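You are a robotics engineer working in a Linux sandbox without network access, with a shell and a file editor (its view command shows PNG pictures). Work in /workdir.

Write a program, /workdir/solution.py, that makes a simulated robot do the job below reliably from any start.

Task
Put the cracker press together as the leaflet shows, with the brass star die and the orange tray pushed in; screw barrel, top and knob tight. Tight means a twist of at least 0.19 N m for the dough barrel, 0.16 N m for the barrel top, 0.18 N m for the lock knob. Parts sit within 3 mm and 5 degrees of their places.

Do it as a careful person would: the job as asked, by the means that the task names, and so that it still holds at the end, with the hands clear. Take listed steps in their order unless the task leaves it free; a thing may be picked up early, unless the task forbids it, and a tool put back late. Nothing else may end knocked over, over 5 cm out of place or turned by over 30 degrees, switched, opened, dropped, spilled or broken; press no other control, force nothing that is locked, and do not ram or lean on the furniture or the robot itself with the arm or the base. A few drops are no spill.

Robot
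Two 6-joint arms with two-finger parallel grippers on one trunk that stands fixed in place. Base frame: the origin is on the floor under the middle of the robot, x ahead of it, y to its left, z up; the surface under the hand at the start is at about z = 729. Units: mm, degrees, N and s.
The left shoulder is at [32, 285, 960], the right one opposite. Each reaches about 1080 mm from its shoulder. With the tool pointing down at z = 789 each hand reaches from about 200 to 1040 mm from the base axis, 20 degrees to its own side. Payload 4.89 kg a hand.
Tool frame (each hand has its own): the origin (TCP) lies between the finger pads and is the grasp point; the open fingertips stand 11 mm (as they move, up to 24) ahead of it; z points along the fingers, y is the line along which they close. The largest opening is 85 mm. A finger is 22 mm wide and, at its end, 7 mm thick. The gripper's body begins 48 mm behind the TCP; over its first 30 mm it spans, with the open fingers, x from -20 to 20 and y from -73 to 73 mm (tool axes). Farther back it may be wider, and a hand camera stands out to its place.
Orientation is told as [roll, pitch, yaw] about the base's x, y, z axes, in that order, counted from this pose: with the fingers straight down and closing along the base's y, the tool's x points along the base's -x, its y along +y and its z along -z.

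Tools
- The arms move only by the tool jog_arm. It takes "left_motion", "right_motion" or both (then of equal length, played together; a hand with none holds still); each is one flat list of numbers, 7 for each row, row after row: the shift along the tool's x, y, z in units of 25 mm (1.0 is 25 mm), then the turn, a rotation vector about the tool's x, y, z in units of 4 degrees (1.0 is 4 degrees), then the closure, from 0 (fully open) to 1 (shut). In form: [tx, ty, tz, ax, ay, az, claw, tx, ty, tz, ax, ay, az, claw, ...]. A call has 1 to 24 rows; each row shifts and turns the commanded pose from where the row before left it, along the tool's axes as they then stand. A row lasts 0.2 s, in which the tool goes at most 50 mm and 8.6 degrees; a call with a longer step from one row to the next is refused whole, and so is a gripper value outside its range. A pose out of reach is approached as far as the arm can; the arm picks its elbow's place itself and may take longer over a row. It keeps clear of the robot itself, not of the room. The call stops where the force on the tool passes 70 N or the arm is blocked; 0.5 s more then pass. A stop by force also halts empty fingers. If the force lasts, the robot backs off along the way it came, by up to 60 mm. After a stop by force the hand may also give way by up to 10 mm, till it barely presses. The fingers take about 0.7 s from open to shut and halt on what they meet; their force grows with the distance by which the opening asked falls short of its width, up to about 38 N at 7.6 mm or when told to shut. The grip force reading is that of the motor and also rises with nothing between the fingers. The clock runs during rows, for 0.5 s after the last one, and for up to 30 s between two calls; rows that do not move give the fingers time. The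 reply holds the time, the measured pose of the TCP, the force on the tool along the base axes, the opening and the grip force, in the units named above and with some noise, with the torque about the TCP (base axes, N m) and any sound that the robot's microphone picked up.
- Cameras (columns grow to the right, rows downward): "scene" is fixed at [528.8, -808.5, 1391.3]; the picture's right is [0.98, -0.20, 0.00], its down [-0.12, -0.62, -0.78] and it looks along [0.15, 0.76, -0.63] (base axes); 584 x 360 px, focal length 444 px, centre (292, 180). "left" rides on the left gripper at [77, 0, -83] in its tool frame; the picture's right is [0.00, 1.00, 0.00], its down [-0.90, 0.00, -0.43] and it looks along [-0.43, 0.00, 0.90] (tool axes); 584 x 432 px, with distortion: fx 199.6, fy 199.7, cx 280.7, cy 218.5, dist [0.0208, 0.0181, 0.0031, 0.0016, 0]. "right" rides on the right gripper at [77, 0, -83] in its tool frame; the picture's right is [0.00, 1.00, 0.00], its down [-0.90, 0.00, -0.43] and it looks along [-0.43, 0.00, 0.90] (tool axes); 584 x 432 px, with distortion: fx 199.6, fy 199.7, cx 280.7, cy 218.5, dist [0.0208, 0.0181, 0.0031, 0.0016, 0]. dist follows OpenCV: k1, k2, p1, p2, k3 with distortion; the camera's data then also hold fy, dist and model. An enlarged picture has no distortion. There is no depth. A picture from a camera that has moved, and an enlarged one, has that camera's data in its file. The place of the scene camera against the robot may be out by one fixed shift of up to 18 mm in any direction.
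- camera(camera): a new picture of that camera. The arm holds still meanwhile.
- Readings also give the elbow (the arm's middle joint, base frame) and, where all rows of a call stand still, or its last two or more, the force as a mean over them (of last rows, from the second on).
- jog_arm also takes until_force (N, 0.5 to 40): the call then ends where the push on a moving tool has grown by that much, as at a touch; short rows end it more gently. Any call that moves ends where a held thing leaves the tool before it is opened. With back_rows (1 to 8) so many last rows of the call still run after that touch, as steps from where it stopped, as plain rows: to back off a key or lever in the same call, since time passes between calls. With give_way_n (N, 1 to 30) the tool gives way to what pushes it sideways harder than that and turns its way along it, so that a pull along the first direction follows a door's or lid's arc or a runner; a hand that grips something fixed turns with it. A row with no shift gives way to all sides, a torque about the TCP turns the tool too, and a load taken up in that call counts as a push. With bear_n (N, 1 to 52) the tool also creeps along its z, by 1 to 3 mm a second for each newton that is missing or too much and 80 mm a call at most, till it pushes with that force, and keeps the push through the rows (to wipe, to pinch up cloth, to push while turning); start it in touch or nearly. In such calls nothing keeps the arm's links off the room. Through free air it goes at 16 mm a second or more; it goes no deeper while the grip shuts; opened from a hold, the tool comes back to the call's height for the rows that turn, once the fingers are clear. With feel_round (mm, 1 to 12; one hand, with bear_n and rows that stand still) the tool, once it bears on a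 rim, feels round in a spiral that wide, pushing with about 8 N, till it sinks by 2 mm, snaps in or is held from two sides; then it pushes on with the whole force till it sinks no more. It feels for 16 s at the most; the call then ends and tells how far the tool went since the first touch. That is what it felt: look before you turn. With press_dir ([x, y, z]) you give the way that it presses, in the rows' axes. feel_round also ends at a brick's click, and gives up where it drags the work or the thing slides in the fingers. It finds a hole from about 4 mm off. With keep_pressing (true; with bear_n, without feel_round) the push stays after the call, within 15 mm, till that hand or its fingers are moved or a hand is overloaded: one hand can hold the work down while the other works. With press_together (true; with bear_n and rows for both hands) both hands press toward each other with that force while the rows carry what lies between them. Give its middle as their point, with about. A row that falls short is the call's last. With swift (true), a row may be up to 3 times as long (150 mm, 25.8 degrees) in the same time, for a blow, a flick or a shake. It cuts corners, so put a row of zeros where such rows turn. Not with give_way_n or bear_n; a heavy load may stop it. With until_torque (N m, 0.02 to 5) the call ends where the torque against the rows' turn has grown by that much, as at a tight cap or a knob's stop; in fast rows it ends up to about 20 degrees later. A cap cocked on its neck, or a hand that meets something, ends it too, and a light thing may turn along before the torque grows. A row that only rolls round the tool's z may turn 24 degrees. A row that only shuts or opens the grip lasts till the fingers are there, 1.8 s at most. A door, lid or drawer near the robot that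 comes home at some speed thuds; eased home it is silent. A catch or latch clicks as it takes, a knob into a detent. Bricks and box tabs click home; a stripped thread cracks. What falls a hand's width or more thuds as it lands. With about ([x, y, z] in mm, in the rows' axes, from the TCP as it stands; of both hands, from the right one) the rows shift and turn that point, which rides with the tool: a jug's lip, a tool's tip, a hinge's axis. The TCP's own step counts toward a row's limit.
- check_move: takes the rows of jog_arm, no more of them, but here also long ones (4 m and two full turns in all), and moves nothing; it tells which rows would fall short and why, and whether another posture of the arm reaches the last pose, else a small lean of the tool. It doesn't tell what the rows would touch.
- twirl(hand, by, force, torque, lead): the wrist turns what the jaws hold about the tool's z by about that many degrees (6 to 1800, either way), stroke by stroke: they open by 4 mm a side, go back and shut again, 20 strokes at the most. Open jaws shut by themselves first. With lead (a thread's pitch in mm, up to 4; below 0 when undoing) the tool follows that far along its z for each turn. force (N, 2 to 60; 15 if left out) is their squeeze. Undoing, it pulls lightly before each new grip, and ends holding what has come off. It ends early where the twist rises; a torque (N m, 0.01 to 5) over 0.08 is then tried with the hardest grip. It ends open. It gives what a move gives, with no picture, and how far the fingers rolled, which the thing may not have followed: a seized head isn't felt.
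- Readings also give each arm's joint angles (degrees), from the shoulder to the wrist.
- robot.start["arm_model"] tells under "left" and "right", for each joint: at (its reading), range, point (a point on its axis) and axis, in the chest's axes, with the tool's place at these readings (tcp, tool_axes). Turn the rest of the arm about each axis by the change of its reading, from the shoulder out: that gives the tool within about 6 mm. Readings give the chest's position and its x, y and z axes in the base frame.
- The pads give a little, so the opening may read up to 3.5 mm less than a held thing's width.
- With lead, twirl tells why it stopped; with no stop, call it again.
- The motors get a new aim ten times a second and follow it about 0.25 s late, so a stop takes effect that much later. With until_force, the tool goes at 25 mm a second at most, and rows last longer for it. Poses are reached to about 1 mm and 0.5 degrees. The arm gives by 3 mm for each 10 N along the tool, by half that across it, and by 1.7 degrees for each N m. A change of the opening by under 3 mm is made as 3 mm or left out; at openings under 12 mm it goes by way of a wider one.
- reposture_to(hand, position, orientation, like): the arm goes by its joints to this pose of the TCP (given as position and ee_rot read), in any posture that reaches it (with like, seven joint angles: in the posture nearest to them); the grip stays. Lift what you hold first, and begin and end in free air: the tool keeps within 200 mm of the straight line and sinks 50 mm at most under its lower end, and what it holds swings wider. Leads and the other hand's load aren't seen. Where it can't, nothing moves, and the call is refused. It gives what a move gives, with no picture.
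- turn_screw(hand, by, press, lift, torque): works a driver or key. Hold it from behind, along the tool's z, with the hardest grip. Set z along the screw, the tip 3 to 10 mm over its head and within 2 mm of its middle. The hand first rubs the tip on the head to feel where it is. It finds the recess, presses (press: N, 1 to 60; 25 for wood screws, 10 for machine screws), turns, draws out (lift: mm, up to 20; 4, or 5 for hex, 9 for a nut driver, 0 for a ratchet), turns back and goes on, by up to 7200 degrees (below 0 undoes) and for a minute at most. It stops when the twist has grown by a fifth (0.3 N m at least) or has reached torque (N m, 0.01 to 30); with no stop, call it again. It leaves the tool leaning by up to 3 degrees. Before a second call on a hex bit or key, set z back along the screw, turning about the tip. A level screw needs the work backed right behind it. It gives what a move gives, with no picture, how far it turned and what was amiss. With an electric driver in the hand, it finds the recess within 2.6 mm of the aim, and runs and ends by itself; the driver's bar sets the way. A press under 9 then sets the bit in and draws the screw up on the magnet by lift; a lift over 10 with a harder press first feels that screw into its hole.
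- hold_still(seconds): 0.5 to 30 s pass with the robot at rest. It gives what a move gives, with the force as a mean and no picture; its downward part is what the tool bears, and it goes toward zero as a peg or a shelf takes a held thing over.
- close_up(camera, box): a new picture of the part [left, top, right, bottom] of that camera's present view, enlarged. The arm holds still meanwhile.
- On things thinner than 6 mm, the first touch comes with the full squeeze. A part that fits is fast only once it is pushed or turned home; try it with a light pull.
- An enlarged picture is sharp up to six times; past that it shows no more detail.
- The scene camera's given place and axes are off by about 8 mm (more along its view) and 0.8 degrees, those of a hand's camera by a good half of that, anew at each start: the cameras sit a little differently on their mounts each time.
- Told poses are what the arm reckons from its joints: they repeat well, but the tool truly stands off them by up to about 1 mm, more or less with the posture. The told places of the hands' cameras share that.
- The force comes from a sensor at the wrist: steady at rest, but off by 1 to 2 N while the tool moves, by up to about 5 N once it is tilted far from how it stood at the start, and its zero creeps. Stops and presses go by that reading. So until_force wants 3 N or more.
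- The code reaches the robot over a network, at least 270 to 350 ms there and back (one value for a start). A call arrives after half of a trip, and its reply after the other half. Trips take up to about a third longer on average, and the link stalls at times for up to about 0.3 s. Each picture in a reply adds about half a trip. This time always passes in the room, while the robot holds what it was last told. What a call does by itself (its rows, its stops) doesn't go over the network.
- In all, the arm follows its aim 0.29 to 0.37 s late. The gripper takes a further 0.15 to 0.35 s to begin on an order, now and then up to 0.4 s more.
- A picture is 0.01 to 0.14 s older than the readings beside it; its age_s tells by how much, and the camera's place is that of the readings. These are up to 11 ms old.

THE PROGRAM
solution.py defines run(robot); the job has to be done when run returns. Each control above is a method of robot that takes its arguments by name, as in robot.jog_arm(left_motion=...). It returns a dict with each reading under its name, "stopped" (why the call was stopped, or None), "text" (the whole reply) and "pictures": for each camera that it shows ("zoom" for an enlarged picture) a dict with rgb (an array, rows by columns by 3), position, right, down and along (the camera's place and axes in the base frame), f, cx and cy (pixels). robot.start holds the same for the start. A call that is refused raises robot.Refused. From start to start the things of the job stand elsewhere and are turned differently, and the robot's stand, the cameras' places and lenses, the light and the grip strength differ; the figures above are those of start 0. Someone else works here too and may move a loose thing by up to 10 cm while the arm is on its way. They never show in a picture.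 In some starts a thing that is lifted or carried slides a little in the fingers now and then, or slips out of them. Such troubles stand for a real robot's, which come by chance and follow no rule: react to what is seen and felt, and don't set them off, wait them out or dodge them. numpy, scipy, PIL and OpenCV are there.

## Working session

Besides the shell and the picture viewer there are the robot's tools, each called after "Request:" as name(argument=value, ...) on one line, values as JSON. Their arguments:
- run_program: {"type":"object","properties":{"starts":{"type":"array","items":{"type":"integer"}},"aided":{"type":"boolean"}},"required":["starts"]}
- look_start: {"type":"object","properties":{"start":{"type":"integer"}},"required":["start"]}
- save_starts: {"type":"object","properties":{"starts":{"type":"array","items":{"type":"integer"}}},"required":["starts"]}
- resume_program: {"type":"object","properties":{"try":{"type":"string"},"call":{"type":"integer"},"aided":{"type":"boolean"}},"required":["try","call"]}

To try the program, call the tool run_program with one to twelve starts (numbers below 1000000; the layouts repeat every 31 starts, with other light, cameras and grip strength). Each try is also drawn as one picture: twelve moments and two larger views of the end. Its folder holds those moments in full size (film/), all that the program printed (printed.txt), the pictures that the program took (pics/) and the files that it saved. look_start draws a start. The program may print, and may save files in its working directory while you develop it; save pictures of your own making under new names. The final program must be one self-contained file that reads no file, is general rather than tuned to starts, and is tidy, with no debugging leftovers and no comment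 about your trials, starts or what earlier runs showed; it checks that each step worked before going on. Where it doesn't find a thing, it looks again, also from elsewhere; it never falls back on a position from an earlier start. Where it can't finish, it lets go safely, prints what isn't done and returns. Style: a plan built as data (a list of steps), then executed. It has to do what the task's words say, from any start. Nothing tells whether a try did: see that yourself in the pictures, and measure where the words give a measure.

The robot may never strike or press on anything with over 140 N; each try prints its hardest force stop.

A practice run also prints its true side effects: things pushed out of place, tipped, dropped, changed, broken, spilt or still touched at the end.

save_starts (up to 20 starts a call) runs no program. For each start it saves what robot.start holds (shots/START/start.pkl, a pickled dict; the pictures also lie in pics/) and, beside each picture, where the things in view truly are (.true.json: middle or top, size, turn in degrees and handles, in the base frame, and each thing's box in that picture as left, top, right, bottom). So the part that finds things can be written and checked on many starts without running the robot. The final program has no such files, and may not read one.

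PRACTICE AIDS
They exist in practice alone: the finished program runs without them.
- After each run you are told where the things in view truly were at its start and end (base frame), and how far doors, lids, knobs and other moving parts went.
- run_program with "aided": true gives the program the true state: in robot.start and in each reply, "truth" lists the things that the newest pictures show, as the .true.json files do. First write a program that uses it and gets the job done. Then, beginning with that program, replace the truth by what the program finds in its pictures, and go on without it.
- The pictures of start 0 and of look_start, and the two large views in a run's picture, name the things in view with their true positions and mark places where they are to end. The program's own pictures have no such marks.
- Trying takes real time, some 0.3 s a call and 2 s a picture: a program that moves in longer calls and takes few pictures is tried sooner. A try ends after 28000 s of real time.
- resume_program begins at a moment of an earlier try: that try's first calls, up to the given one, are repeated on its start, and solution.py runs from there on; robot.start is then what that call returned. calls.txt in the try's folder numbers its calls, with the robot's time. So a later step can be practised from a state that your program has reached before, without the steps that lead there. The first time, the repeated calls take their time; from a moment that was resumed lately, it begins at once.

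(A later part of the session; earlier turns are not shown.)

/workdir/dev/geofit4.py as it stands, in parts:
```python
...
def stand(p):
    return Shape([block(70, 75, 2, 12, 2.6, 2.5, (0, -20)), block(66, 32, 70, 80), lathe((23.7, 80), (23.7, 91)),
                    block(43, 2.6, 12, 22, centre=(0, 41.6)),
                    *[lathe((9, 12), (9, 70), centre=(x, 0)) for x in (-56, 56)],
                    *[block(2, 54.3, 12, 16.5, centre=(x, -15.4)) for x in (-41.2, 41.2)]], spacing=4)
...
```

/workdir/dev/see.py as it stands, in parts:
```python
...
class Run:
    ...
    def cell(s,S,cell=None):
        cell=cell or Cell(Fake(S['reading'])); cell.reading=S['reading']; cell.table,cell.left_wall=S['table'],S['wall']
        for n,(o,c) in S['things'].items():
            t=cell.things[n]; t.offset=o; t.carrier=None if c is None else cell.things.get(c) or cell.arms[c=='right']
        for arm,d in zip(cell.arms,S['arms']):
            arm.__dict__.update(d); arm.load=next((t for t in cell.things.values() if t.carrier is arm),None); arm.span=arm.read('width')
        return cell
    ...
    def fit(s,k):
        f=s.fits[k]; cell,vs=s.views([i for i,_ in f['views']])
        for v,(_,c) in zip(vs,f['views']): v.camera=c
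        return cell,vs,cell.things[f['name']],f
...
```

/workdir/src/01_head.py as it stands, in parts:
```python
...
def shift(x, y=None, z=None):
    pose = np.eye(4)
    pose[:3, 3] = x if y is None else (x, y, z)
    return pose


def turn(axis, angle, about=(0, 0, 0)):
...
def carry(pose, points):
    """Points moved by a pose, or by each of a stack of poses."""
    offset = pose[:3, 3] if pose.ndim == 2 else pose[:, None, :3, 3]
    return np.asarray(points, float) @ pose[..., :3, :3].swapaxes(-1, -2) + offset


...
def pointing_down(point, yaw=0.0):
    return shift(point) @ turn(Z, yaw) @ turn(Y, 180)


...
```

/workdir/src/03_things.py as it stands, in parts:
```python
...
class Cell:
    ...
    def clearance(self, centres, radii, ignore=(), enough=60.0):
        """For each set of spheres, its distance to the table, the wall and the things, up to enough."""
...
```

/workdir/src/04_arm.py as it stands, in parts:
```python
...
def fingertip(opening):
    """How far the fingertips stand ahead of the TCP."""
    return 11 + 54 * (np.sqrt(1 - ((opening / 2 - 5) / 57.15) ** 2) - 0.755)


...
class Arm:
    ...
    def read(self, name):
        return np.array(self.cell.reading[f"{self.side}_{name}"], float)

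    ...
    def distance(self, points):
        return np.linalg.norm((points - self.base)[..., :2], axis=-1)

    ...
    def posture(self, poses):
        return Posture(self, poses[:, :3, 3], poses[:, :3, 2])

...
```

```bash
cd /workdir && cat src/09* src/10* dev/wrap.py
```

```text
# ---------------------------------------------------------------- mounting

# What each part is lined up with, its way in as (y, z) in the stand's frame, and a height
# over its seat that it cannot come down to while it is caught on a rim.
Fitting = collections.namedtuple("Fitting", "base path slack")
FITTINGS = {
    "tray": Fitting("stand", [(RUNWAY, 105), (RUNWAY, 28), (RUNWAY, 12), (-19, 12)], 2.5),
    "star die": Fitting("stand", [(0, 130), (0, 104), (0, 88)], 2.1),
    "barrel": Fitting("stand", [(0, 140), (0, 113), (0, 85.4)], 2.8),
    "plunger": Fitting("barrel", [(0, 215), (0, 194), (0, 102)], 5),
    "top": Fitting("barrel", [(0, 255), (0, 242), (0, 173.8)], 3.5),
    "handle": Fitting("top", [(0, 255), (0, 242), (0, 205.5)], 4),
    "knob": Fitting("top", [(0, 255), (0, 242), (0, 227.5)], 2.8),
}


def toward_helper(cell):
    """The heading of the handle at which the arm that does not turn the knob can best hold it."""
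    axis = place(cell.stand.pose)
    helper = cell.nearest_arm(axis).other
    return helper.bearing(axis) + 10 * helper.inward


def along_bridge(cell):
    return heading(cell.stand.pose[:3, 0])


def path_of(cell, part):
    """The poses of a part on its way in; the handle is turned like the square shank."""
    frame = cell.stand.pose
    if part.name == "handle":
        shank = spun_like(cell.things["plunger"].pose, turn(Z, toward_helper(cell)), 90)
        frame = shift(place(frame)) @ turn(Z, heading(shank[:3, 0]))
    return [frame @ shift(0, y, z) for y, z in FITTINGS[part.name].path]


def joint_of(cell, part):
    """The middle and radius of a ball round a part and the top of what it is lined up with."""
    base = cell.things[FITTINGS[part.name].base]
    points = np.vstack([carry(part.pose, part.shape.skin), carry(base.pose, circle(40, base.shape.height - 20))])
    middle = (points.min(0) + points.max(0)) / 2
    return middle, np.linalg.norm(points - middle, axis=1).max() + 6


def anchor_views(cell, part, views):
    """Tie views to what a part is lined up with, so that the cameras' errors drop out between the two."""
    base = cell.things[FITTINGS[part.name].base]
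    for view in views[1:]:
        view.doubt = 2
    pose, quality = fit(base, base.pose, views, SHIFTING, 4, 0.12)
    if quality < 0.8 * CREDIBLE:
        raise Trouble("the stand is no longer where it was")
    cell.stand.put(shift(place(pose) - place(base.pose)) @ cell.stand.pose)
    for view in views:
        view.anchor()


def sight(arm):
    """Measure the part in a hand against the press, from both hands' cameras; tells whether it was seen."""
    views = [camera.photograph(*joint_of(arm.cell, arm.load)) for camera in (arm, arm.other)]
    anchor_views(arm.cell, arm.load, views)
    return measure_load(arm, views)


def watch(arm, point):
    """Bring the other hand's camera to where it sees past this hand's fingers, from the side."""
    bearings = arm.other.bearing(point) + arm.other.inward * np.arange(-20, 51, 10)
    awkward = np.abs(np.abs(wrap(bearings - heading(arm.pose[:3, 1]), 180)) - 40)
    bearing = bearings[np.argmin(awkward + arm.cell.chance.uniform(0, 15, len(bearings)))]
    arm.other.face(point, slant(bearing, 65), 290, room=50)


def is_at(part, goal):
    """Whether a part is where it would be if it sat at a goal; of the tray, the bridge lets less be seen."""
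    error = motion(spun_like(goal, part.pose, 1 if part.name == "star die" else SYMMETRY[part.name]), part.pose)
    return (length(error[:2]) < (3.5 if part.name == "tray" else 2.5) and abs(error[2]) < FITTINGS[part.name].slack
            and length(error[3:] * (1, 1, 0.4)) < 4.5)


def lower(arm, goal):
    """Lower a part onto its seat, feeling for the opening where it meets a rim; tells whether it went straight in."""
    def height():
        return arm.load.pose[2, 3] - goal[2, 3]

    pressing = {"bear_n": 6, "press_dir": (-arm.pose[2, :3]).tolist()}
    for again in range(3):
        arm.glide(shift(0, 0, -height() - 3) @ arm.aim, 9, until_force=4)
        arm.play([arm.aim] * 5, **pressing)
        if height() < FITTINGS[arm.load.name].slack:
            return not again
        arm.play([arm.aim] * 3, feel_round=3, **pressing)
    return False


def slide_in(arm, runway, goal):
    """Set the tray's nose on the stand's base, feel for the gap between the rails and push it in up to the stop."""
    arm.glide(shift(0, 0, -2) @ hand_for(arm.load, runway), 8, until_force=3)
    start, way = shift(0, 0, 1) @ arm.aim, unit(place(goal) - place(runway))
    for aside in 0, -1.2, 1.2, -2.4, 2.4, -3.6, 3.6:
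        arm.glide(shift(aside * np.cross(Z, way)) @ start, 15)
        if not arm.glide(shift(18 * way) @ arm.aim, 6, until_force=4):
            rest = (place(goal) - place(arm.load.pose)) @ way
            return (arm.glide(shift((rest - 8) * way) @ arm.aim, 25, until_force=8)
                    or arm.glide(shift(13 * way) @ arm.aim, 6, until_force=5))
    return False


def insert(move):
    """Bring the part in hand to its place on the press and leave it there."""
    arm, cell, part = move.arm, move.arm.cell, move.arm.load
    path = path_of(cell, part)
    arm.travel(path[0] @ inverse(path[-1]) @ move.goal @ inverse(part.offset))
    watch(arm, place(path[1]))
    sight(arm)
    for _ in range(3):
        arm.glide(hand_for(part, path_of(cell, part)[1]), 25, until_force=6)
        if not sight(arm) or length(place(part.offset @ move.grip)) > 7:
            raise Trouble(f"the {part.name} has slid in the fingers")
        path = path_of(cell, part)
        arm.glide(shift(0, 0, -6) @ hand_for(part, path[1]), 15)
        felt_home = (slide_in if part.name == "tray" else lower)(arm, *path[2:])
        if not (felt_home and is_at(part, path[-1])):
            sight(arm)
        if is_at(part, path_of(cell, part)[-1]):
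            return let_go(arm)
        withdraw(arm)
    raise Trouble(f"the {part.name} does not go in")


def withdraw(arm):
    """Take the part in hand back out of the press, if it is in it."""
    path = [place(pose) for pose in path_of(arm.cell, arm.load)]
    for outer, inner in reversed(list(zip(path[1:], path[2:]))):
        way, along = outer - place(arm.load.pose), unit(outer - inner)
        if 0 < way @ along < length(outer - inner) + 8 and length(np.cross(way, along)) < 15:
            arm.glide(shift(way @ along * along) @ arm.aim, 25, until_force=15)


def confirm(cell, part, goal):
    """Look at a part from two sides and note that it is on the press, if it sits at a pose in the stand's frame."""
    part.put(spun_like(cell.stand.pose @ goal, part.pose, SYMMETRY[part.name]))
    middle, radius = joint_of(cell, part)
    views = look_round(cell.nearest_arm(middle), middle, radius, 220 + radius, [(-40, 50), (40, 50)])
    anchor_views(cell, part, views)
    pose, quality = fit(part, part.pose, views, FLAT if part.name == "tray" else FREE, 4, 0.15)
    part.put(pose)
    if quality < 0.7 * CREDIBLE or not is_at(part, cell.stand.pose @ goal):
        raise Trouble(f"the {part.name} does not sit in its place")
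    part.put(spun_like(cell.stand.pose @ goal, pose, 1), cell.stand)


def fetch(cell, part):
    """Pick a part up in a grip that can mount it, first setting it down anew where no such grip can be had."""
    path = path_of(cell, part)
    leaves = grip_costs(cell, part, path)
    for _ in range(6):
        settle(cell, part)
        takes = resting_costs(cell, part, part.pose)
        move = best_move(cell, part, takes, leaves, path[-1])
        detour = best_stopover(cell, part, takes, leaves) if move.cost > 40 else move
        if detour.cost + 25 > move.cost:
            pick_up(move, part)
            return move
        if np.isfinite(detour.cost):
            pick_up(detour, part)
            set_down(detour)
        else:
            shove(cell, part)
        locate(cell, part)
    raise Trouble(f"the {part.name} cannot be brought into a fitting grip")


def mount(cell, name):
    part = cell.things[name]
    position_stand(cell)
    locate(cell, part)
    if not is_at(part, path_of(cell, part)[-1]):
        insert(fetch(cell, part))
    confirm(cell, part, inverse(cell.stand.pose) @ path_of(cell, part)[-1])


def recheck(cell, name):
    """See that a loose part has stayed in its place, and mount it anew if it has not."""
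    position_stand(cell)
    try:
        confirm(cell, cell.things[name], shift(0, *FITTINGS[name].path[-1]))
    except Trouble:
        mount(cell, name)


def find_shank(cell):
    """Measure how the plunger's square shank is turned."""
    plunger = cell.things["plunger"]
    position_stand(cell)
    shank = carry(plunger.pose, (0, 0, 111))
    views = look_round(cell.nearest_arm(shank), shank, 30, 200, [(-35, 60), (0, 60), (35, 60)])
    pose, quality = best_fit(plunger, [plunger.pose @ turn(Z, a) for a in range(0, 90, 15)], views, LEVEL, 2, 0.1)
    if quality < 0.8 * CREDIBLE:
        raise Trouble("the plunger's shank is not to be seen")
    plunger.put(spun_like(plunger.pose, pose, 1), cell.stand)


# ---------------------------------------------------------------- screwing

# For each screwed part: the twist that counts as tight and the one to aim for, the least angle to
# turn it on by, its height when it is tight, and the height of the fingertips that turn it.
Thread = collections.namedtuple("Thread", "tight aim step height tips")
THREADS = {
    "barrel": Thread(0.19, 0.29, 2.5, 81.4, 146),
    "top": Thread(0.16, 0.4, 2.5, 169.4, 172),
    "knob": Thread(0.18, 0.42, 8, 221.4, 225.5),
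}


class Wrench:
    """A hand that stands on the press's axis and turns one of its parts; turns and twists count clockwise."""

    def __init__(self, cell, part):
        position_stand(cell)
        self.part, self.arm = part, cell.nearest_arm(part.middle)
        self.opening = WIDTHS[part.name] + 13
        self.arm.grip(self.opening)
        height = THREADS[part.name].tips + fingertip(WIDTHS[part.name])
        self.centre = carry(cell.stand.pose, height * Z)
        self.arm.travel(shift(0, 0, 45) @ self.upright(70))
        views = [self.arm.photograph(part.middle, part.shape.radius + 10)]
        self.arm.spin(-180)
        views.append(self.arm.photograph(part.middle, part.shape.radius + 10))
        pose, quality = fit(part, part.pose, views, SHIFTING, 3)
        if quality < 0.8 * CREDIBLE:
            raise Trouble(f"the {part.name} is no longer where it was")
        self.centre[:2] = carry(pose, part.shape.middle)[:2]
        reach_for(self.arm, self.upright(-110))
        self.zero = 0

    def upright(self, roll):
        pose = pointing_down(self.centre)
        return pose @ turn(Z, roll - self.arm.roll(pose))

    def leeway(self):
        return 160 - self.arm.roll(self.arm.aim)

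    def regrip(self, roll=-160):
        arm = self.arm
        arm.grip(self.opening)
        arm.spin(roll - arm.roll(arm.aim))
        arm.glide(self.upright(roll))
        self.zero += self.twist()
        arm.clasp(self.part)

    def lift(self):
        """Take a fresh grip with room to turn both ways, and take the part's weight."""
        self.regrip(-40)
        self.arm.glide(shift(0, 0, 2.5) @ self.arm.aim, 10)

    def twist(self, angle=0):
        """Turn on by an angle and feel the twist that then stands."""
        self.arm.play([self.arm.aim @ turn(Z, share * angle) for share in (0.3, 0.7, 1, 1, 1)])
        return self.arm.read("torque")[2] - self.zero

    def run_down(self):
        """Turn the part, stroke by stroke, until it begins to resist."""
        self.regrip()
        for _ in range(16):
            stopped = self.arm.spin(self.leeway(), 15, bear_n=4, until_torque=0.1)
            if stopped and any(self.twist(5) > 0.08 for _ in range(7) if self.leeway() > 0):
                return
            if self.leeway() < 40:
                self.regrip()
        raise Trouble(f"the thread of the {self.part.name} does not take")

    def draw_up(self):
        """Tighten the part until, in a fresh grip, it at once resists with well over the twist that counts as tight."""
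        thread = THREADS[self.part.name]
        for fresh in range(4):
            self.regrip()
            twists = [self.twist(2.5)]
            while len(twists) < 20 and twists[-1] < thread.aim:
                twists.append(self.twist(max(33 * (thread.tight + 0.1 - max(twists)), thread.step)))
            if fresh and max(twists) > thread.tight + 0.04:
                return
        raise Trouble(f"the {self.part.name} does not get tight")


def tighten(cell, name):
    wrench = Wrench(cell, cell.things[name])
    wrench.run_down()
    wrench.draw_up()
    let_go(wrench.arm)
    confirm(cell, wrench.part, shift(0, 0, THREADS[name].height))


def steady_handle(arm):
    """Close a hand loosely round one end of the handle, so that the plunger cannot turn."""
    handle = arm.cell.things["handle"]
    poses = np.array([handle.pose @ turn(Z, end) @ grip for pitch in (70, 64, 58) for end in (0, 180)
                      for grip in grips_at("handle", (-42, 0, 8), -pitch, 0)[:1]])
    arm.grip(WIDTHS["handle"] + GAP)
    goal = arm.cheapest(poses, np.arange(len(poses)), 3)
    if goal is None:
        raise Trouble("the free hand cannot get at the handle")
    arm.travel(goal @ shift(0, 0, -STANDOFF))
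    reach_for(arm, goal)
    arm.grip(WIDTHS["handle"] + 4)


def turn_handle(cell, wanted, tolerance):
    """Turn the handle by its knob until it has the heading that the function wanted gives."""
    handle = cell.things["handle"]
    for _ in range(5):
        position_stand(cell)
        views = look_round(cell.nearest_arm(handle.middle), handle.middle, 75, 260, [(-40, 35), (40, 35)])
        pose, quality = best_fit(handle, [handle.pose @ turn(Z, a) for a in range(0, 180, 10)], views, LEVEL)
        if quality < CREDIBLE:
            continue
        handle.put(spun_like(handle.pose, pose, 0.1), cell.stand)
        if abs(wrap(heading(handle.pose[:3, 0]) - wanted(cell), 180)) < tolerance:
            return
        wrench = Wrench(cell, cell.things["knob"])
        wrench.lift()
        wrench.arm.spin(wrap(heading(handle.pose[:3, 0]) - wanted(cell), 180), 3, until_torque=0.12)
        handle.put(handle.pose @ turn(Z, -40 - wrench.arm.roll(wrench.arm.pose)), cell.stand)
        let_go(wrench.arm)
    raise Trouble("the handle does not turn as it should")


def lock_knob(cell):
    """Tighten the knob against the other hand, with the shank in the middle of its play in the handle.

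    The plunger turns with the loose knob while it hangs free, and stays behind while it is pressed on the die.
    """
    turn_handle(cell, toward_helper, 25)
    wrench = Wrench(cell, cell.things["knob"])
    arm = wrench.arm
    steady_handle(arm.other)
    wrench.run_down()
    wrench.lift()
    arm.spin(-80, 6)
    arm.spin(12, 2)
    arm.play([arm.aim] * 8, bear_n=8)
    arm.spin(120, 4, bear_n=8, until_torque=0.1)
    wrench.draw_up()
    let_go(arm)
    let_go(arm.other)
    confirm(cell, wrench.part, shift(0, 0, THREADS["knob"].height))

# -------------------------------------------------------------------- plan

PLAN = [
    ("survey the table", survey),
    ("slide the tray in", mount, "tray"),
    ("lay the star die in the ring", mount, "star die"),
    ("set the barrel on the ring", mount, "barrel"),
    ("screw the barrel tight", tighten, "barrel"),
    ("put the plunger in the barrel", mount, "plunger"),
    ("set the top on the barrel", mount, "top"),
    ("screw the top tight", tighten, "top"),
    ("find how the shank is turned", find_shank),
    ("put the handle on the shank", mount, "handle"),
    ("set the knob on the stud", mount, "knob"),
    ("screw the knob tight", lock_knob),
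    ("turn the handle along the bridge", turn_handle, along_bridge, 2),
    ("see that the tray is still in", recheck, "tray"),
]
ATTEMPTS = 6


def free_hands(cell):
    """Set down whatever is held, open the hands and take them away from the work."""
    for arm in sorted(cell.arms, key=lambda arm: arm.load is not None):
        with contextlib.suppress(Trouble, cell.robot.Refused):
            if arm.load:
                withdraw(arm)
                put_back(arm)
        with contextlib.suppress(Trouble, cell.robot.Refused):
            if not arm.load and cell.clearance(place(arm.pose)[None], 0) < 40:
                let_go(arm)
            arm.park()


def carry_out(cell, title, action, *arguments):
    """Try a step until it has worked; tells whether it did."""
    for _ in range(ATTEMPTS):
        try:
            action(cell, *arguments)
            return True
        except (Trouble, cell.robot.Refused) as trouble:
            print(f"{title}: {trouble}")
            free_hands(cell)
    return False


def run(robot):
    cell = Cell(robot)
    left = list(itertools.dropwhile(lambda step: carry_out(cell, *step), PLAN))
    free_hands(cell)
    print("Not done: " + "; ".join(step[0] for step in left) if left else "The press is assembled.")

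# ======== development wrapper
import pickle,time,base64,traceback,sys
np.set_printoptions(precision=1,suppress=True,linewidth=200)
TN={'stand':'press stand','tray':'catch tray','top':'barrel top','handle':'plunger handle','knob':'lock knob','barrel':'dough barrel','left board':'press parts board','right board':'press parts board','leaflet':'press leaflet'}
class Abort(Exception): pass
class D: limit=3200; most=3; troubles=0; n=0; f=open('log.txt','w'); truth={}; views=[]; states={}; cell=None; fits=[]
def L(*a): print(*a,file=D.f,flush=True)
def state(cell):
    ref=lambda c:None if c is None else getattr(c,'side',None) or c.name
    return dict(n=D.n,table=cell.table,wall=cell.left_wall,things={n:(t.offset,ref(t.carrier)) for n,t in cell.things.items()},arms=[dict(mount=a.mount,cast=a.cast,opening=a.opening,aim=a.aim) for a in cell.arms],reading={k:v for k,v in cell.reading.items() if k not in('pictures','truth','text')})
_call=Cell.call
def call(self,control,**k):
    if self.reading['clock']-self.robot.start['clock']>D.limit or D.troubles>D.most: raise Abort
    r=_call(self,control,**k); D.n+=1
    for t in r.get('truth') or []:
        if 'centre' in t and 'board' not in t['name']: D.truth[t['name']]=dict(t,n=D.n)
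    for h in('left','right'):
        if h+'_motion' in k:
            o={a:(round(b,2) if isinstance(b,float) else b) for a,b in k.items() if 'motion' not in a and a!='press_dir'}
            ex=[l for l in r['text'].split('\n') if not l.startswith(('left_','right_','chest','clock','left joints','right joints'))]
            ex=' '.join(ex).replace('the force on the tool changed by as much as was asked','TOUCH').split('; the commanded')[0]
            fr=[f.name for f in traceback.extract_stack(limit=7)[:-1] if f.name not in('play','inner')][-2:]
            p=np.array(r[h+'_position'])-(0,0,self.table)
            L(D.n,f"{r['clock']:.0f}s",h[0],'.'.join(fr),len(k[h+'_motion'])//7,p,np.array(r[h+'_ee_rot']),'F',np.array(r[h+'_ft_force']),'Tz',r[h+'_torque'][2],'w',r[h+'_width'],r[h+'_grasp_force'] if 'clasp' in fr else '',*o.values(),ex[:200])
    return r
Cell.call=call
_vi=View.__init__
def vi(self,picture,arm):
    _vi(self,picture,arm); self.id=len(D.views); self.n=D.n
    D.views.append(dict(side=arm.side,state=state(arm.cell),truth=dict(D.truth),pic=dict(picture,rgb=cv2.imencode('.jpg',np.asarray(picture['rgb'])[...,::-1],[1,96,cv2.IMWRITE_JPEG_SAMPLING_FACTOR,cv2.IMWRITE_JPEG_SAMPLING_FACTOR_444])[1])))
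View.__init__=vi
def tell(tag,thing,pose,q,views,args=None):
    if pose is None: return L('   #',tag,thing.name,'none')
    t=D.truth.get(TN.get(thing.name,thing.name)); m=carry(pose,thing.shape.middle); s=''
    if t and t['n']>=min(v.n for v in views): s=f"err {m-t['centre']} true tilt {t.get('tilt')} yaw {t.get('yaw')}"
    D.fits.append(dict(tag=tag,name=thing.name,pose=pose,q=q,views=[(v.id,v.camera) for v in views],args=args))
    L(f'   #{len(D.fits)-1}',tag,thing.name,f'q {q:.2f}',m-(0,0,D.cell.table),f'tilt {tilt(pose):.1f} yaw {heading(pose[:3,0]):.1f}',s)
def logged(f):
    def inner(thing,pose,views,*a,**k):
        r=f(thing,pose,views,*a,**k); c=sys._getframe(1).f_code.co_name
        if c not in('best_fit','search','<listcomp>'): tell(c,thing,*r,views,(pose,a))
        return r
    return inner
fit,best_fit=logged(fit),logged(best_fit)
_search=search
def search(thing,views,*a,**k):
    r=_search(thing,views,*a,**k); tell('search',thing,*r,views); return r
_co=carry_out
def carry_out(cell,title,*a):
    D.cell=cell; i=[s[0] for s in PLAN0].index(title)
    if RESUME and not D.states:
        S=pickle.loads(base64.b64decode(RESUME)); D.n=S['n']; cell.lenses={h:dict(d,rgb=np.zeros((432,584,3))) for h,d in S['lens'].items()}; cell.table,cell.left_wall=S['table'],S['wall']
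        for n,(o,c) in S['things'].items(): cell.things[n].offset=o; cell.things[n].carrier=cell.things[c] if c else None
        for arm,d in zip(cell.arms,S['arms']): arm.__dict__.update(d)
    D.states[i]=state(cell); L('==',i,title,D.n,f'cpu {time.process_time():.0f}')
    try: return _co(cell,title,*a)
    finally: pickle.dump(dict(views=D.views,states=D.states,fits=D.fits),open('dev.pkl','wb'))
_fh=free_hands
def free_hands(cell):
    L('!!',sys.exc_info()[1]); D.troubles+=sys.exc_info()[1] is not None and not any(w in str(sys.exc_info()[1]) for w in('slipped','slid ','no longer')); _fh(cell)
_run=run
def run(robot):
    try: _run(robot)
    except Abort: print('ABORT')
PLAN0=PLAN
```

```bash
cd /workdir && bash dev/lg 039_start137 11 | grep -v 'twist\|clasp' | head -60
```

```text
== 11 screw the knob tight 471 cpu 43
 #137 pin_down stand q 0.82 [821. 63.2 46.6] tilt 0.0 yaw -79.7 err [-0. 0.2 -0.] tilt 0 yaw -80.0
 #138 pin_down stand q 0.82 [820.9 63.2 46.6] tilt 0.0 yaw -79.7 err [-0.1 0.2 -0.] tilt 0 yaw -80.0
 #139 turn_handle handle q 0.90 [839.5 67.6 213.7] tilt 0.0 yaw 85.9 err [-0.5 0.6 0.1] tilt 0 yaw 86.0
 #140 pin_down stand q 0.84 [820.9 63.3 46.2] tilt 0.0 yaw -79.7 err [-0.1 0.3 -0.4] tilt 0 yaw -80.0
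 #141 pin_down stand q 0.84 [821. 63.3 46.2] tilt 0.0 yaw -79.7 err [-0. 0.3 -0.4] tilt 0 yaw -80.0
486 1322s l __init__.grip 1 [749.2 37.1 247.4] [-15.6 -22. 67.9] F [1.3 2.1 0.2] Tz -0.12 w 40.5 
!! the left arm finds no free way
 #142 pin_down stand q 0.83 [821.1 63.4 46.1] tilt 0.0 yaw -79.7 err [0.1 0.4 -0.5] tilt 0 yaw -80.0
 #143 pin_down stand q 0.83 [821.1 63.4 46.1] tilt 0.0 yaw -79.7 err [0.1 0.4 -0.5] tilt 0 yaw -80.0
 #144 turn_handle handle q 0.88 [839.4 67.5 213.4] tilt 0.0 yaw 85.9 err [-0.6 0.5 -0.2] tilt 0 yaw 86.0
 #145 pin_down stand q 0.84 [821.1 63.3 46.4] tilt 0.0 yaw -79.7 err [0.1 0.3 -0.2] tilt 0 yaw -80.0
 #146 pin_down stand q 0.85 [821.1 63.3 46.4] tilt 0.0 yaw -79.7 err [0.1 0.3 -0.2] tilt 0 yaw -80.0
503 1368s l __init__.grip 1 [742.3 53.9 245.6] [-17.7 -20.8 61.1] F [1.3 1.9 -0.4] Tz -0.13 w 40.5 
!! the left arm finds no free way
 #147 pin_down stand q 0.86 [821.3 63.6 46.2] tilt 0.0 yaw -79.7 err [0.3 0.6 -0.4] tilt 0 yaw -80.0
 #148 pin_down stand q 0.86 [821.3 63.6 46.2] tilt 0.0 yaw -79.7 err [0.3 0.6 -0.4] tilt 0 yaw -80.0
 #149 turn_handle handle q 0.90 [839.3 67.6 213.6] tilt 0.0 yaw -94.1 err [-0.7 0.6 -0.] tilt 0 yaw 86.0
 #150 pin_down stand q 0.86 [821.1 63.3 46.2] tilt 0.0 yaw -79.7 err [0.1 0.3 -0.4] tilt 0 yaw -80.0
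 #151 pin_down stand q 0.85 [821.1 63.3 46.2] tilt 0.0 yaw -79.7 err [0.1 0.3 -0.4] tilt 0 yaw -80.0
519 1412s l __init__.grip 1 [749. 38.5 246.8] [-14.6 -22.4 64.6] F [0.7 1.2 0.6] Tz -0.11 w 40.5 
!! the left arm finds no free way
 #152 pin_down stand q 0.84 [821. 63.2 46.6] tilt 0.0 yaw -79.7 err [-0. 0.2 -0.] tilt 0 yaw -80.0
 #153 pin_down stand q 0.84 [821. 63.2 46.5] tilt 0.0 yaw -79.7 err [-0. 0.2 -0.] tilt 0 yaw -80.0
 #154 turn_handle handle q 0.91 [839.5 67.5 213.5] tilt 0.0 yaw 85.8 err [-0.5 0.5 -0.1] tilt 0 yaw 86.0
 #155 pin_down stand q 0.84 [821.1 63.4 46.1] tilt 0.0 yaw -79.7 err [0.1 0.4 -0.4] tilt 0 yaw -80.0
 #156 pin_down stand q 0.84 [821.1 63.4 46.1] tilt 0.0 yaw -79.7 err [0.1 0.4 -0.4] tilt 0 yaw -80.0
535 1459s l __init__.grip 1 [749.6 38.2 247.8] [-14.6 -22.6 64.5] F [1.2 1.4 0.3] Tz -0.08 w 40.5 
!! the left arm finds no free way
```

```bash
cd /workdir && sed -n 1,60p dev/see.py; cat dev/ed.py
```

```text
exec(open('/workdir/dev/off.py').read())
class Run:
    def __init__(s,name): s.D=pickle.load(open(f'/workdir/runs/{name}/dev.pkl','rb')); s.fits=s.D['fits']
    def cell(s,S,cell=None):
        cell=cell or Cell(Fake(S['reading'])); cell.reading=S['reading']; cell.table,cell.left_wall=S['table'],S['wall']
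        for n,(o,c) in S['things'].items():
            t=cell.things[n]; t.offset=o; t.carrier=None if c is None else cell.things.get(c) or cell.arms[c=='right']
        for arm,d in zip(cell.arms,S['arms']):
            arm.__dict__.update(d); arm.load=next((t for t in cell.things.values() if t.carrier is arm),None); arm.span=arm.read('width')
        return cell
    def views(s,ids):
        cell=None; vs=[]
        for i in ids:
            e=s.D['views'][i]; cell=s.cell(e['state'],cell); rgb=cv2.imdecode(e['pic']['rgb'],1)[...,::-1].copy()
            v=View(dict(e['pic'],rgb=rgb),cell.arms[e['side']=='right']); v.rgb=rgb; v.truth=e['truth']; vs.append(v)
        return cell,vs
    def fit(s,k):
        f=s.fits[k]; cell,vs=s.views([i for i,_ in f['views']])
        for v,(_,c) in zip(vs,f['views']): v.camera=c
        return cell,vs,cell.things[f['name']],f
if __name__=='__main__':
    ims=[]; size=int(os.environ.get('S',300))
    for a in sys.argv[1:]:
        if 'start' in a: R=Run(a); continue
        cell,vs,th,f=R.fit(int(a))
        for v in vs[:4]:
            im=overlay(v,[] if 'RAW' in os.environ else [(th,f['pose'])]) if 'FULL' in os.environ else crop(v,th,f['pose'],size)
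            cv2.putText(im,f"{a} {f['q']:.2f}",(3,14),0,0.5,(255,0,255)); ims.append(im)
    grid(ims,cols=int(os.environ.get('C',5)))
import glob
def sub(f,a,b,n=1):
    f=f if '/' in f else glob.glob(f'/workdir/src/{f}*')[0]
    s=open(f).read(); assert a in s,(f,a); open(f,'w').write(s.replace(a,b,n))
def cut(f,a,b,new):
    f=f if '/' in f else glob.glob(f'/workdir/src/{f}*')[0]
    s=open(f).read(); i=s.index(a); j=s.index(b,i+1) if b else len(s); open(f,'w').write(s[:i]+new+s[j:])
```

```bash
cd /workdir && grep -h "crack\|heard\|sound" runs/039_*/log.txt | cut -c1-50,100-400 | head -20; for r in runs/039_*; do echo $r; grep '^!!' $r/log.txt | grep -v None | sort | uniq -c; done
```

```text
runs/039_start124
      2 !! the handle does not sit in its place
runs/039_start125
      1 !! the handle has slid in the fingers
      1 !! the stand is no longer where it was
runs/039_start126
      1 !! the knob has slid in the fingers
runs/039_start129
runs/039_start134
runs/039_start135
      1 !! the barrel has slid in the fingers
      1 !! the star die slipped out of the fingers
runs/039_start136
      2 !! the barrel slipped out of the fingers
      1 !! the handle slipped out of the fingers
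      1 !! the knob has slid in the fingers
      3 !! the star die slipped out of the fingers
runs/039_start137
      4 !! the left arm finds no free way
runs/039_start139
```

```bash
cd /workdir && cat > tmp/t.py <<'E'
__name__='x'
exec(open('/workdir/dev/see.py').read())
R=Run('039_start137'); cell,vs,th,f=R.fit(141)
arm=cell.arms[0]; arm.opening=40.5
c=carry(cell.stand.pose,(225.5+fingertip(27.5))*Z); print(c,arm.distance(c))
for h in (0,20,30,45):
    p=pointing_down(c+h*Z); print(h,arm.posture(p[None]).stretch,arm.posture(p[None]).fine)
E
python tmp/t.py; bash dev/lg 039_start124 9 | grep -v 'pin_down stand' | cut -c1-150 | head -70
```

```text
[840.65  66.81 987.59] 856.9239760958174
0 [0.97] [ True]
20 [0.98] [ True]
30 [0.98] [ True]
45 [0.99] [False]
== 9 put the handle on the shank 373 cpu 36
 #104 pin_down handle q 0.87 [583.1 -342.9 13.8] tilt 13.5 yaw 64.0 err [0.1 0.1 0.6] tilt 12 yaw 64.0
 #105 pin_down handle q 0.87 [583.1 -342.9 13.8] tilt 13.4 yaw 64.0 err [0.1 0.1 0.6] tilt 12 yaw 64.0
 #106 take handle q 0.90 [583.1 -342.4 14.3] tilt 13.4 yaw 64.0 err [0.1 0.6 1.1] tilt 12 yaw 64.0
 #107 take handle q 0.88 [583.1 -342.6 14.3] tilt 13.5 yaw 64.0 err [0.1 0.4 1.2] tilt 12 yaw 64.0
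386 1016s r reach_for.glide 14 [579.6 -337.9 33.8] [-13.3 11.6 60.5] F [0.4 -0.4 1.5] Tz 0.01 w 37.6 5 
387 1018s r clasp.grip 1 [579.5 -337.9 33.7] [-13.3 11.6 60.5] F [0.6 -0.4 1.6] Tz -0.01 w 24.0 31.7 
388 1022s r pick_up.glide 12 [580. -337.9 83.5] [-13.3 11.6 60.5] F [0.7 -0.1 0.8] Tz -0.04 w 24.0 
389 1028s r insert.travel 24 [717.9 -153. 278.8] [-1. 15.2 152.5] F [0.1 -0.3 -0.2] Tz 0.01 w 24.0 
390 1030s r insert.travel 7 [807.2 -110.2 283.9] [0.2 15.3 157.5] F [-0.5 -0.2 0.3] Tz 0.02 w 24.0 
 #108 anchor_views top q 0.77 [811. -110.7 180.6] tilt 0.0 yaw -171.5 err [0. 0.3 1.5] tilt 0 yaw 109.0
 #109 measure_load handle q 0.85 [810.5 -111.8 264.3] tilt 1.2 yaw 157.4 err [-0.5 0.2 1.1] tilt 1 yaw 157.0
394 1039s r insert.glide 6 [807.5 -109.9 270.1] [-1. 14.4 157.2] F [0.4 -0.4 0.8] Tz 0.03 w 24.0 6 
 #110 anchor_views top q 0.77 [810.9 -110.7 180.6] tilt 0.0 yaw -171.5 err [-0.1 0.3 1.4] tilt 0 yaw 109.0
 #111 measure_load handle q 0.85 [810.6 -111.4 250.4] tilt 0.4 yaw 157.4 err [-0.4 -0.4 1.2] tilt 0 yaw 157.0
397 1042s r insert.glide 5 [808. -109.3 263.5] [-1.5 14.5 157.1] F [1. -0.7 1.5] Tz 0.05 w 24.0 
398 1048s r lower.glide 22 [808.6 -109. 233.8] [-1.5 14.5 157.1] F [0.8 -0.3 2.2] Tz 0.0 w 24.0 4  22 : TOUCH
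399 1050s r insert.lower 5 [808.4 -109. 233.8] [-1.5 14.6 157.1] F [0.6 -0.5 5.1] Tz 0.01 w 24.0 6 
400 1051s r let_go.grip 1 [808.5 -109.3 230.4] [-1.5 14.6 157.1] F [1.1 0.2 1.] Tz -0.01 w 37.1 
 #112 anchor_views top q 0.81 [810.9 -109.8 179.2] tilt 0.0 yaw -171.5 err [-0.1 1.2 0.1] tilt 0 yaw 109.0
 #113 confirm handle q 0.75 [812. -109.1 212.1] tilt 4.6 yaw 157.3 err [0. 0.9 -0.1] tilt 0 yaw 157.0
!! the handle does not sit in its place
 #116 pin_down handle q 0.79 [811.3 -110.5 213.3] tilt 1.5 yaw 157.2 err [-0.7 -0.5 1.1] tilt 0 yaw 157.0
 #117 pin_down handle q 0.79 [811.3 -110.5 213.3] tilt 1.6 yaw 157.2 err [-0.7 -0.5 1.1] tilt 0 yaw 157.0
 #118 anchor_views top q 0.80 [811.3 -110.8 179.3] tilt 0.0 yaw -171.5 err [0.3 0.2 0.1] tilt 0 yaw 109.0
 #119 confirm handle q 0.77 [812.4 -109.9 211.9] tilt 4.6 yaw 157.2 err [0.4 0.1 -0.3] tilt 0 yaw 157.0
!! the handle does not sit in its place
 #122 pin_down handle q 0.80 [811.2 -110.3 213.4] tilt 0.4 yaw 157.4 err [-0.8 -0.3 1.2] tilt 0 yaw 157.0
 #123 pin_down handle q 0.81 [811.2 -110.3 213.4] tilt 0.5 yaw 157.4 err [-0.8 -0.3 1.2] tilt 0 yaw 157.0
 #124 anchor_views top q 0.83 [811.5 -110.7 179.6] tilt 0.0 yaw -171.5 err [0.5 0.3 0.4] tilt 0 yaw 109.0
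 #125 confirm handle q 0.81 [811.8 -110.4 212.9] tilt 0.2 yaw 157.3 err [-0.2 -0.4 0.8] tilt 0 yaw 157.0
```

```bash
cd /workdir && for a in "125 9" "126 10" "136 10" "135 3"; do set -- $a; echo == $a; bash dev/lg 039_start$1 $2 | grep -v 'pin_down stand' | cut -c1-150 | grep -B12 'has slid' | grep -v anchor; done
```

```text
== 125 9
437 1167s l reach_for.glide 13 [695.6 -5.9 38.5] [4.7 6.5 82.3] F [-0.5 -0.2 -0.4] Tz -0.03 w 36.8 5 the left forearm leant on something, up to 33 N h
438 1169s l clasp.grip 1 [695.9 -5.7 38.5] [4.7 6.4 82.4] F [-0.6 -0.6 0.4] Tz -0.03 w 24.4 28.9 the left forearm leant on something, up to 35 N harde
439 1172s l pick_up.glide 12 [695.5 -3.9 83.7] [5.2 6.3 82.4] F [-0.8 0.1 -1.6] Tz -0.02 w 24.4 the left forearm leant on something, up to 34 N hardes
440 1178s l insert.travel 24 [700.9 81.2 357.7] [-0.1 3.8 39.] F [-0.7 -0.2 -0.7] Tz -0.02 w 24.4 hardest press of base, trunk or arm so far: 35 N
441 1182s l insert.travel 13 [704. 144.9 285.1] [-0.4 0.5 8.] F [-0.7 -0.2 0.2] Tz 0.0 w 24.4 hardest press of base, trunk or arm so far: 35 N
 #126 measure_load handle q 0.54 [706. 144.7 262.1] tilt 5.7 yaw 8.0 err [-0. -0.3 1.5] tilt 6 yaw 8.0
 #127 measure_load handle q 0.54 [705.9 144.7 262.1] tilt 6.2 yaw 8.0 err [-0.1 -0.3 1.5] tilt 6 yaw 8.0
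445 1190s l insert.glide 6 [704.1 145.1 272.9] [-0.4 0.5 8.] F [-0.8 -0.5 -0.2] Tz 0.0 w 24.4 6 hardest press of base, trunk or arm so far: 35 N
 #129 measure_load handle q 0.54 [706.2 144.7 249.8] tilt 5.7 yaw 8.0 err [0.2 -0.3 2.2] tilt 6 yaw 8.0
 #130 measure_load handle q 0.54 [706.2 144.7 249.8] tilt 6.3 yaw 8.0 err [0.2 -0.3 2.2] tilt 6 yaw 8.0
!! the handle has slid in the fingers
== 126 10
 #139 take knob q 0.74 [893. -237.6 13.7] tilt 40.1 yaw 7.1 err [-0. -0.6 1.] tilt 41 yaw 113.0
477 1246s r reach_for.glide 14 [897.3 -238.2 32.7] [-0.1 4.9 167.4] F [0.2 0. -0.7] Tz 0.02 w 40.3 5 
478 1249s r clasp.grip 1 [897.3 -238.2 32.8] [0. 4.9 167.4] F [0.1 0. -0.4] Tz 0.01 w 27.4 24.4 
479 1252s r pick_up.glide 12 [897.3 -238.9 82.3] [-0.1 4.9 167.4] F [0.3 -0.2 -0.9] Tz 0.02 w 27.4 
480 1258s r insert.travel 24 [697.9 -75.7 289.4] [-0.8 40.7 174.] F [0.4 0. -2.] Tz 0.02 w 27.4 
481 1260s r insert.travel 4 [673.2 -53.8 281.6] [0.2 44.9 175.2] F [-0.2 -0.3 -1.7] Tz 0.04 w 27.4 
 #141 measure_load knob q 0.62 [682.4 -55. 263.7] tilt 0.5 yaw 9.7 err [-0.6 -1. 0.] tilt 1 yaw 129.0
485 1268s r insert.glide 6 [673.3 -53.8 268.1] [0.8 45. 176.2] F [0.1 -0.3 -1.6] Tz 0.04 w 27.4 6 
 #143 measure_load knob q 0.61 [682.9 -55. 250.3] tilt 3.8 yaw 9.3 err [-0.1 -1. -0.4] tilt 1 yaw 130.0
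 #144 measure_load knob q 0.66 [682.9 -55.2 250.6] tilt 9.0 yaw 1.7 err [-0.1 -1.2 -0.1] tilt 1 yaw 130.0
!! the knob has slid in the fingers
== 136 10
552 1492s l reach_for.glide 13 [609.9 -84.3 30.3] [2.1 -25.2 -7.2] F [1.3 1.4 0.8] Tz -0.08 w 40.3 5 
553 1493s l clasp.grip 1 [609.9 -84.3 30.4] [2.1 -25.3 -7.2] F [1.2 1.6 0.7] Tz -0.08 w 27.6 28.2 
554 1497s l pick_up.glide 12 [609.8 -84.3 80.6] [2.1 -25.2 -7.2] F [1.5 1.2 0.2] Tz -0.09 w 27.6 
555 1502s l insert.travel 24 [698.1 95.4 223.1] [17.3 1.2 -75.1] F [0.8 0.2 0.4] Tz -0.01 w 27.6 
556 1508s l insert.travel 22 [857.7 217.3 282.7] [-0.1 14.6 -132.1] F [0.4 0.2 0.3] Tz 0.0 w 27.6 
 #164 measure_load knob q 0.59 [859.2 220.1 262.6] tilt 3.5 yaw 152.7 err [-0.8 0.1 0.7] tilt 1 yaw 10.0
 #165 measure_load knob q 0.63 [859.3 219.1 262.1] tilt 9.0 yaw 155.5 err [-0.7 -0.9 0.2] tilt 1 yaw 10.0
561 1520s l insert.glide 6 [856.8 216.7 269.7] [-0.1 14.6 -132.1] F [0.8 0.2 0.7] Tz 0.01 w 27.6 6 
 #167 measure_load knob q 0.60 [858.9 219.4 249.8] tilt 3.3 yaw 152.8 err [-0.1 0.4 1.] tilt 1 yaw 10.0
 #168 measure_load knob q 0.65 [859. 218.5 249.5] tilt 8.2 yaw 157.7 err [-0. -0.5 0.6] tilt 1 yaw 10.0
!! the knob has slid in the fingers
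== 135 3
 #60 take barrel q 0.74 [861.7 -161. 33.6] tilt 94.7 yaw -27.3 err [0.7 -1. 0.9] tilt 95 yaw 175.0
152 424s r reach_for.glide 13 [856.9 -169.3 38.5] [7.6 49.5 -112.6] F [2.1 -0.7 1.] Tz 0.24 w 57.2 5 
153 425s r clasp.grip 1 [856.7 -169.4 38.4] [7.5 49.4 -113.2] F [1.8 -0.6 1.4] Tz 0.27 w 43.6 27.9 
154 429s r pick_up.glide 12 [857. -169.3 87.8] [7.5 49.3 -113.2] F [2.1 -0.4 -2.9] Tz 0.2 w 43.6 
155 435s r insert.travel 24 [856.3 24.6 181.6] [41.2 -21. -35.3] F [2.7 -0.5 -3.4] Tz 0.18 w 43.2 
156 438s r insert.travel 13 [857.3 130.7 198.9] [0.3 -45.2 17.7] F [2. -0.4 -3.7] Tz 0.08 w 43.2 
 #62 measure_load barrel q 0.45 [866.5 133.6 185.9] tilt 1.3 yaw 92.5 err [-1.5 -0.4 1.3] tilt 0 yaw -151.0
 #63 measure_load barrel q 0.74 [868.4 134.3 184.9] tilt 0.6 yaw 91.4 err [0.4 0.3 0.2] tilt 0 yaw -151.0
160 448s r insert.glide 8 [852.2 128.4 176.8] [-0.2 -45.4 17.9] F [2.6 -0.3 -3.4] Tz 0.1 w 43.2 6 
 #65 measure_load barrel q 0.71 [863.2 132.1 163.1] tilt 0.3 yaw 91.6 err [1.2 0.1 0.4] tilt 0 yaw -151.0
!! the barrel has slid in the fingers
```

```bash
cd /workdir && grep -l "leant" runs/*/log.txt; grep -n "leant\|^!!\|^==" runs/039_start125/log.txt | cut -c1-260 | head -40; sed -n '/^== 9/,/^440/p' runs/039_start125/log.txt | cut -c1-220; ls runs/039_start125 runs/039_start125/film
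```

```text
runs/039_start125/log.txt
1:== 0 survey the table 0 cpu 0
52:== 1 slide the tray in 51 cpu 24
85:!! the stand is no longer where it was
165:== 2 lay the star die in the ring 162 cpu 36
202:== 3 set the barrel on the ring 197 cpu 38
239:== 4 screw the barrel tight 232 cpu 40
292:== 5 put the plunger in the barrel 285 cpu 41
329:== 6 set the top on the barrel 320 cpu 42
367:== 7 screw the top tight 356 cpu 44
422:== 8 find how the shank is turned 411 cpu 45
431:== 9 put the handle on the shank 421 cpu 46
448:437 1167s l reach_for.glide 13 [695.6  -5.9  38.5] [ 4.7  6.5 82.3] F [-0.5 -0.2 -0.4] Tz -0.03 w 36.8  5 the left forearm leant on something, up to 33 N hardest press of base, trunk or arm so far: 33 N
449:438 1169s l clasp.grip 1 [695.9  -5.7  38.5] [ 4.7  6.4 82.4] F [-0.6 -0.6  0.4] Tz -0.03 w 24.4 28.9 the left forearm leant on something, up to 35 N hardest press of base, trunk or arm so far: 35 N
450:439 1172s l pick_up.glide 12 [695.5  -3.9  83.7] [ 5.2  6.3 82.4] F [-0.8  0.1 -1.6] Tz -0.02 w 24.4  the left forearm leant on something, up to 34 N hardest press of base, trunk or arm so far: 35 N
461:!! the handle has slid in the fingers
506:== 10 set the knob on the stud 490 cpu 51
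543:== 11 screw the knob tight 525 cpu 53
696:== 12 turn the handle along the bridge 681 cpu 56
732:== 13 see that the tray is still in 719 cpu 58
742:!! None
== 9 put the handle on the shank 421 cpu 46
422 1122s l face.travel 17 [698.7 314.  179.2] [-3.5 44.4 94.3] F [-2.7  0.2  0.3] Tz 0.17 w 66.7  
424 1128s l face.travel 21 [666.1 111.4 249.7] [ -6.6 -25.   51.6] F [-0.8  0.6  1.2] Tz -0.02 w 66.7  
   #119 pin_down stand q 0.83 [725.  147.4  46. ] tilt 0.0 yaw 96.8 err [-1.  -0.6  1.4] true tilt 0 yaw 97.0
   #120 pin_down stand q 0.83 [725.  147.4  46. ] tilt 0.0 yaw 96.8 err [-1.  -0.6  1.4] true tilt 0 yaw 97.0
426 1134s l park.travel 24 [434.1 394.5 352.7] [ 0.2 -0.4  0.3] F [-0.4 -0.5 -0.1] Tz -0.01 w 66.7  
427 1136s l park.travel 2 [430.2 399.8 354.8] [ 0.3 -0.3  0.3] F [-0.3 -0.2 -0.5] Tz -0.01 w 66.7  
428 1141s r face.travel 22 [644.8  72.4 150.7] [-32.8  -2.4  50. ] F [ 0.2  1.1 -0.1] Tz -0.05 w 66.7  
430 1146s r face.travel 19 [766.8 -77.4 146.2] [34.5  2.6 22. ] F [-2.1  0.3  0.6] Tz -0.14 w 66.7  
   #121 pin_down handle q 0.81 [694.9  -6.1  14.6] tilt 6.5 yaw 82.1 err [-0.1 -0.1  1. ] true tilt 6 yaw 82.0
   #122 pin_down handle q 0.81 [694.9  -6.2  14.8] tilt 6.6 yaw 82.2 err [-0.1 -0.2  1.2] true tilt 6 yaw 82.0
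432 1153s r park.travel 21 [ 430.1 -399.4  355.3] [-0.1  0.2  0.1] F [-0.3  0.5 -0.1] Tz -0.01 w 66.7  
433 1155s l take.grip 1 [430.3 399.8 354.8] [-0.2  0.   0.3] F [-1.  -0.5 -0.2] Tz -0.02 w 36.8  
434 1161s l take.travel 24 [663.5  44.6 171.3] [-2.7  5.1 71.1] F [-0.9  0.4 -0.2] Tz -0.01 w 36.8  
435 1163s l take.travel 7 [692.6   1.3  81.5] [-2.1  6.1 82.2] F [-0.9  0.2  0.4] Tz -0.01 w 36.8  
   #123 take handle q 0.88 [694.4  -6.   15.4] tilt 6.6 yaw 82.2 err [-0.6 -0.   1.8] true tilt 6 yaw 82.0
   #124 take handle q 0.76 [694.1  -5.7  14.6] tilt 8.0 yaw 82.2 err [-0.9  0.3  1. ] true tilt 6 yaw 82.0
437 1167s l reach_for.glide 13 [695.6  -5.9  38.5] [ 4.7  6.5 82.3] F [-0.5 -0.2 -0.4] Tz -0.03 w 36.8  5 the left forearm leant on something, up to 33 N hardest press of base, trunk or arm so far: 33 N
438 1169s l clasp.grip 1 [695.9  -5.7  38.5] [ 4.7  6.4 82.4] F [-0.6 -0.6  0.4] Tz -0.03 w 24.4 28.9 the left forearm leant on something, up to 35 N hardest press of base, trunk or arm so far: 35 N
439 1172s l pick_up.glide 12 [695.5  -3.9  83.7] [ 5.2  6.3 82.4] F [-0.8  0.1 -1.6] Tz -0.02 w 24.4  the left forearm leant on something, up to 34 N hardest press of base, trunk or arm so far: 35 N
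440 1178s l insert.travel 24 [700.9  81.2 357.7] [-0.1  3.8 39. ] F [-0.7 -0.2 -0.7] Tz -0.02 w 24.4  hardest press of base, trunk or arm so far: 35 N
runs/039_start125:
calls.txt
dev.pkl
film
film.png
log.txt
pics
printed.txt
solution.py

runs/039_start125/film:
00_0s.png
01_62s.png
02_104s.png
03_205s.png
04_320s.png
05_450s.png
06_700s.png
07_913s.png
08_1128s.png
09_1390s.png
10_1624s.png
11_1926s.png
```

```bash
cd /workdir && cat runs/039_start125/printed.txt | cut -c1-300; sed -n '436,441p' runs/039_start125/calls.txt | cut -c1-300; cat > tmp/t.py <<'E'
__name__='x'
exec(open('/workdir/dev/see.py').read())
R=Run('039_start125'); cell,vs,th,f=R.fit(124)
arm=cell.arms[0]; print({k:v for k,v in cell.reading.items() if 'left' in k or 'chest' in k}); print('table',cell.table,'wall',cell.left_wall, 'base',arm.base)
p=shift(695.6,-5.9,38.5+cell.table); p[:3,:3]=Rotation.from_euler('xyz',[4.7,6.5,82.3],degrees=True).as_matrix(); p=p@turn(Y,180)
for q in (arm.pose,p):
    P=arm.posture(q[None]); print('wrist',P.wrist,'kn',P.knuckle,'cuff',P.cuff,'elbow',P.elbow,P.stretch); print(arm.clearance(q[None],37,[th]))
for n,t in cell.things.items(): print(n,t.middle)
E
python tmp/t.py
```

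```text
slide the tray in: the stand is no longer where it was
put the handle on the shank: the handle has slid in the fingers
The press is assembled.
436 1163.4 s close_up
437 1167.2 s jog_arm
438 1168.7 s jog_arm
439 1172.1 s jog_arm
440 1178.0 s jog_arm
441 1181.6 s jog_arm
{'left_position': [692.6, 1.3, 806.9], 'left_ee_rot': [-2.1, 6.1, 82.2], 'left_ft_force': [-0.9, 0.2, 0.4], 'left_torque': [-0.01, -0.1, -0.01], 'left_width': 36.8, 'left_grasp_force': 0.0, 'left_joint angles': [21.6, 45.2, 0.0, 78.5, 127.3, 84.5, 104.0], 'left_elbow': [338.1, 302.9, 1259.3], "left joints allow a turn about the tool's z of": [280.0, -70.0], 'chest position': [0.2, -0.1, 960.2], 'chest axes': [[1.0, 0.0, 0.0], [0.0, 1.0, 0.0], [0.0, 0.0, 1.0]]}
table 725.4013167028211 wall 734.2439119784893 base [ 60.2 419.9 960.2]
wrist [[ 687.3    27.96 1047.37]] kn [[ 594.48   64.65 1041.25]] cuff [[ 643.73  189.27 1041.25]] elbow [[ 340.86  308.97 1259.45]] [0.77]
[38.12]
wrist [[ 718.91   18.5  1003.54]] kn [[ 625.91   54.86 1008.88]] cuff [[ 674.7   179.66 1008.88]] elbow [[ 369.97  298.8  1224.78]] [0.81]
[2.97]
stand [725.01 147.45 771.38]
tray [724.02 147.33 745.88]
top [705.16 145.06 905.28]
star die [705.16 145.06 819.38]
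handle [694.92  -6.15 739.93]
knob [907.67 -96.91 742.54]
left board [798.82 364.24 729.4 ]
right board [ 801.95 -117.24  729.41]
leaflet [1106.67   90.19  858.82]
barrel [705.16 145.06 856.28]
plunger [705.16 145.06 892.38]
ribbon die [715.87 421.1  740.78]
```

View /workdir/runs/039_start125/film/08_1128s.png

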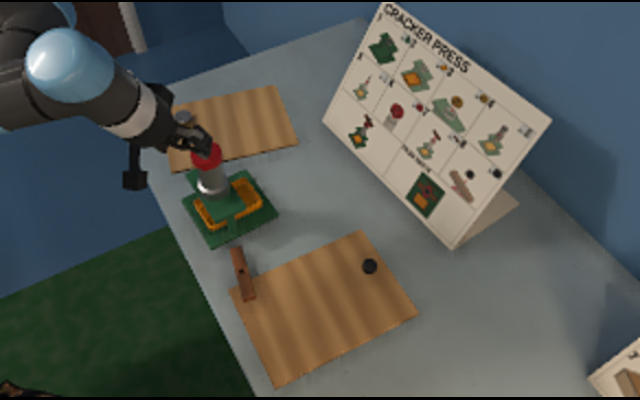

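```bash
cd /workdir && S=420 C=3 python dev/see.py 039_start125 124 039_start124 113 && cp tmp/a.png tmp/b.png && S=330 C=4 python dev/see.py 039_start126 143 144 039_start136 167 168
```

```text
(no output)
```

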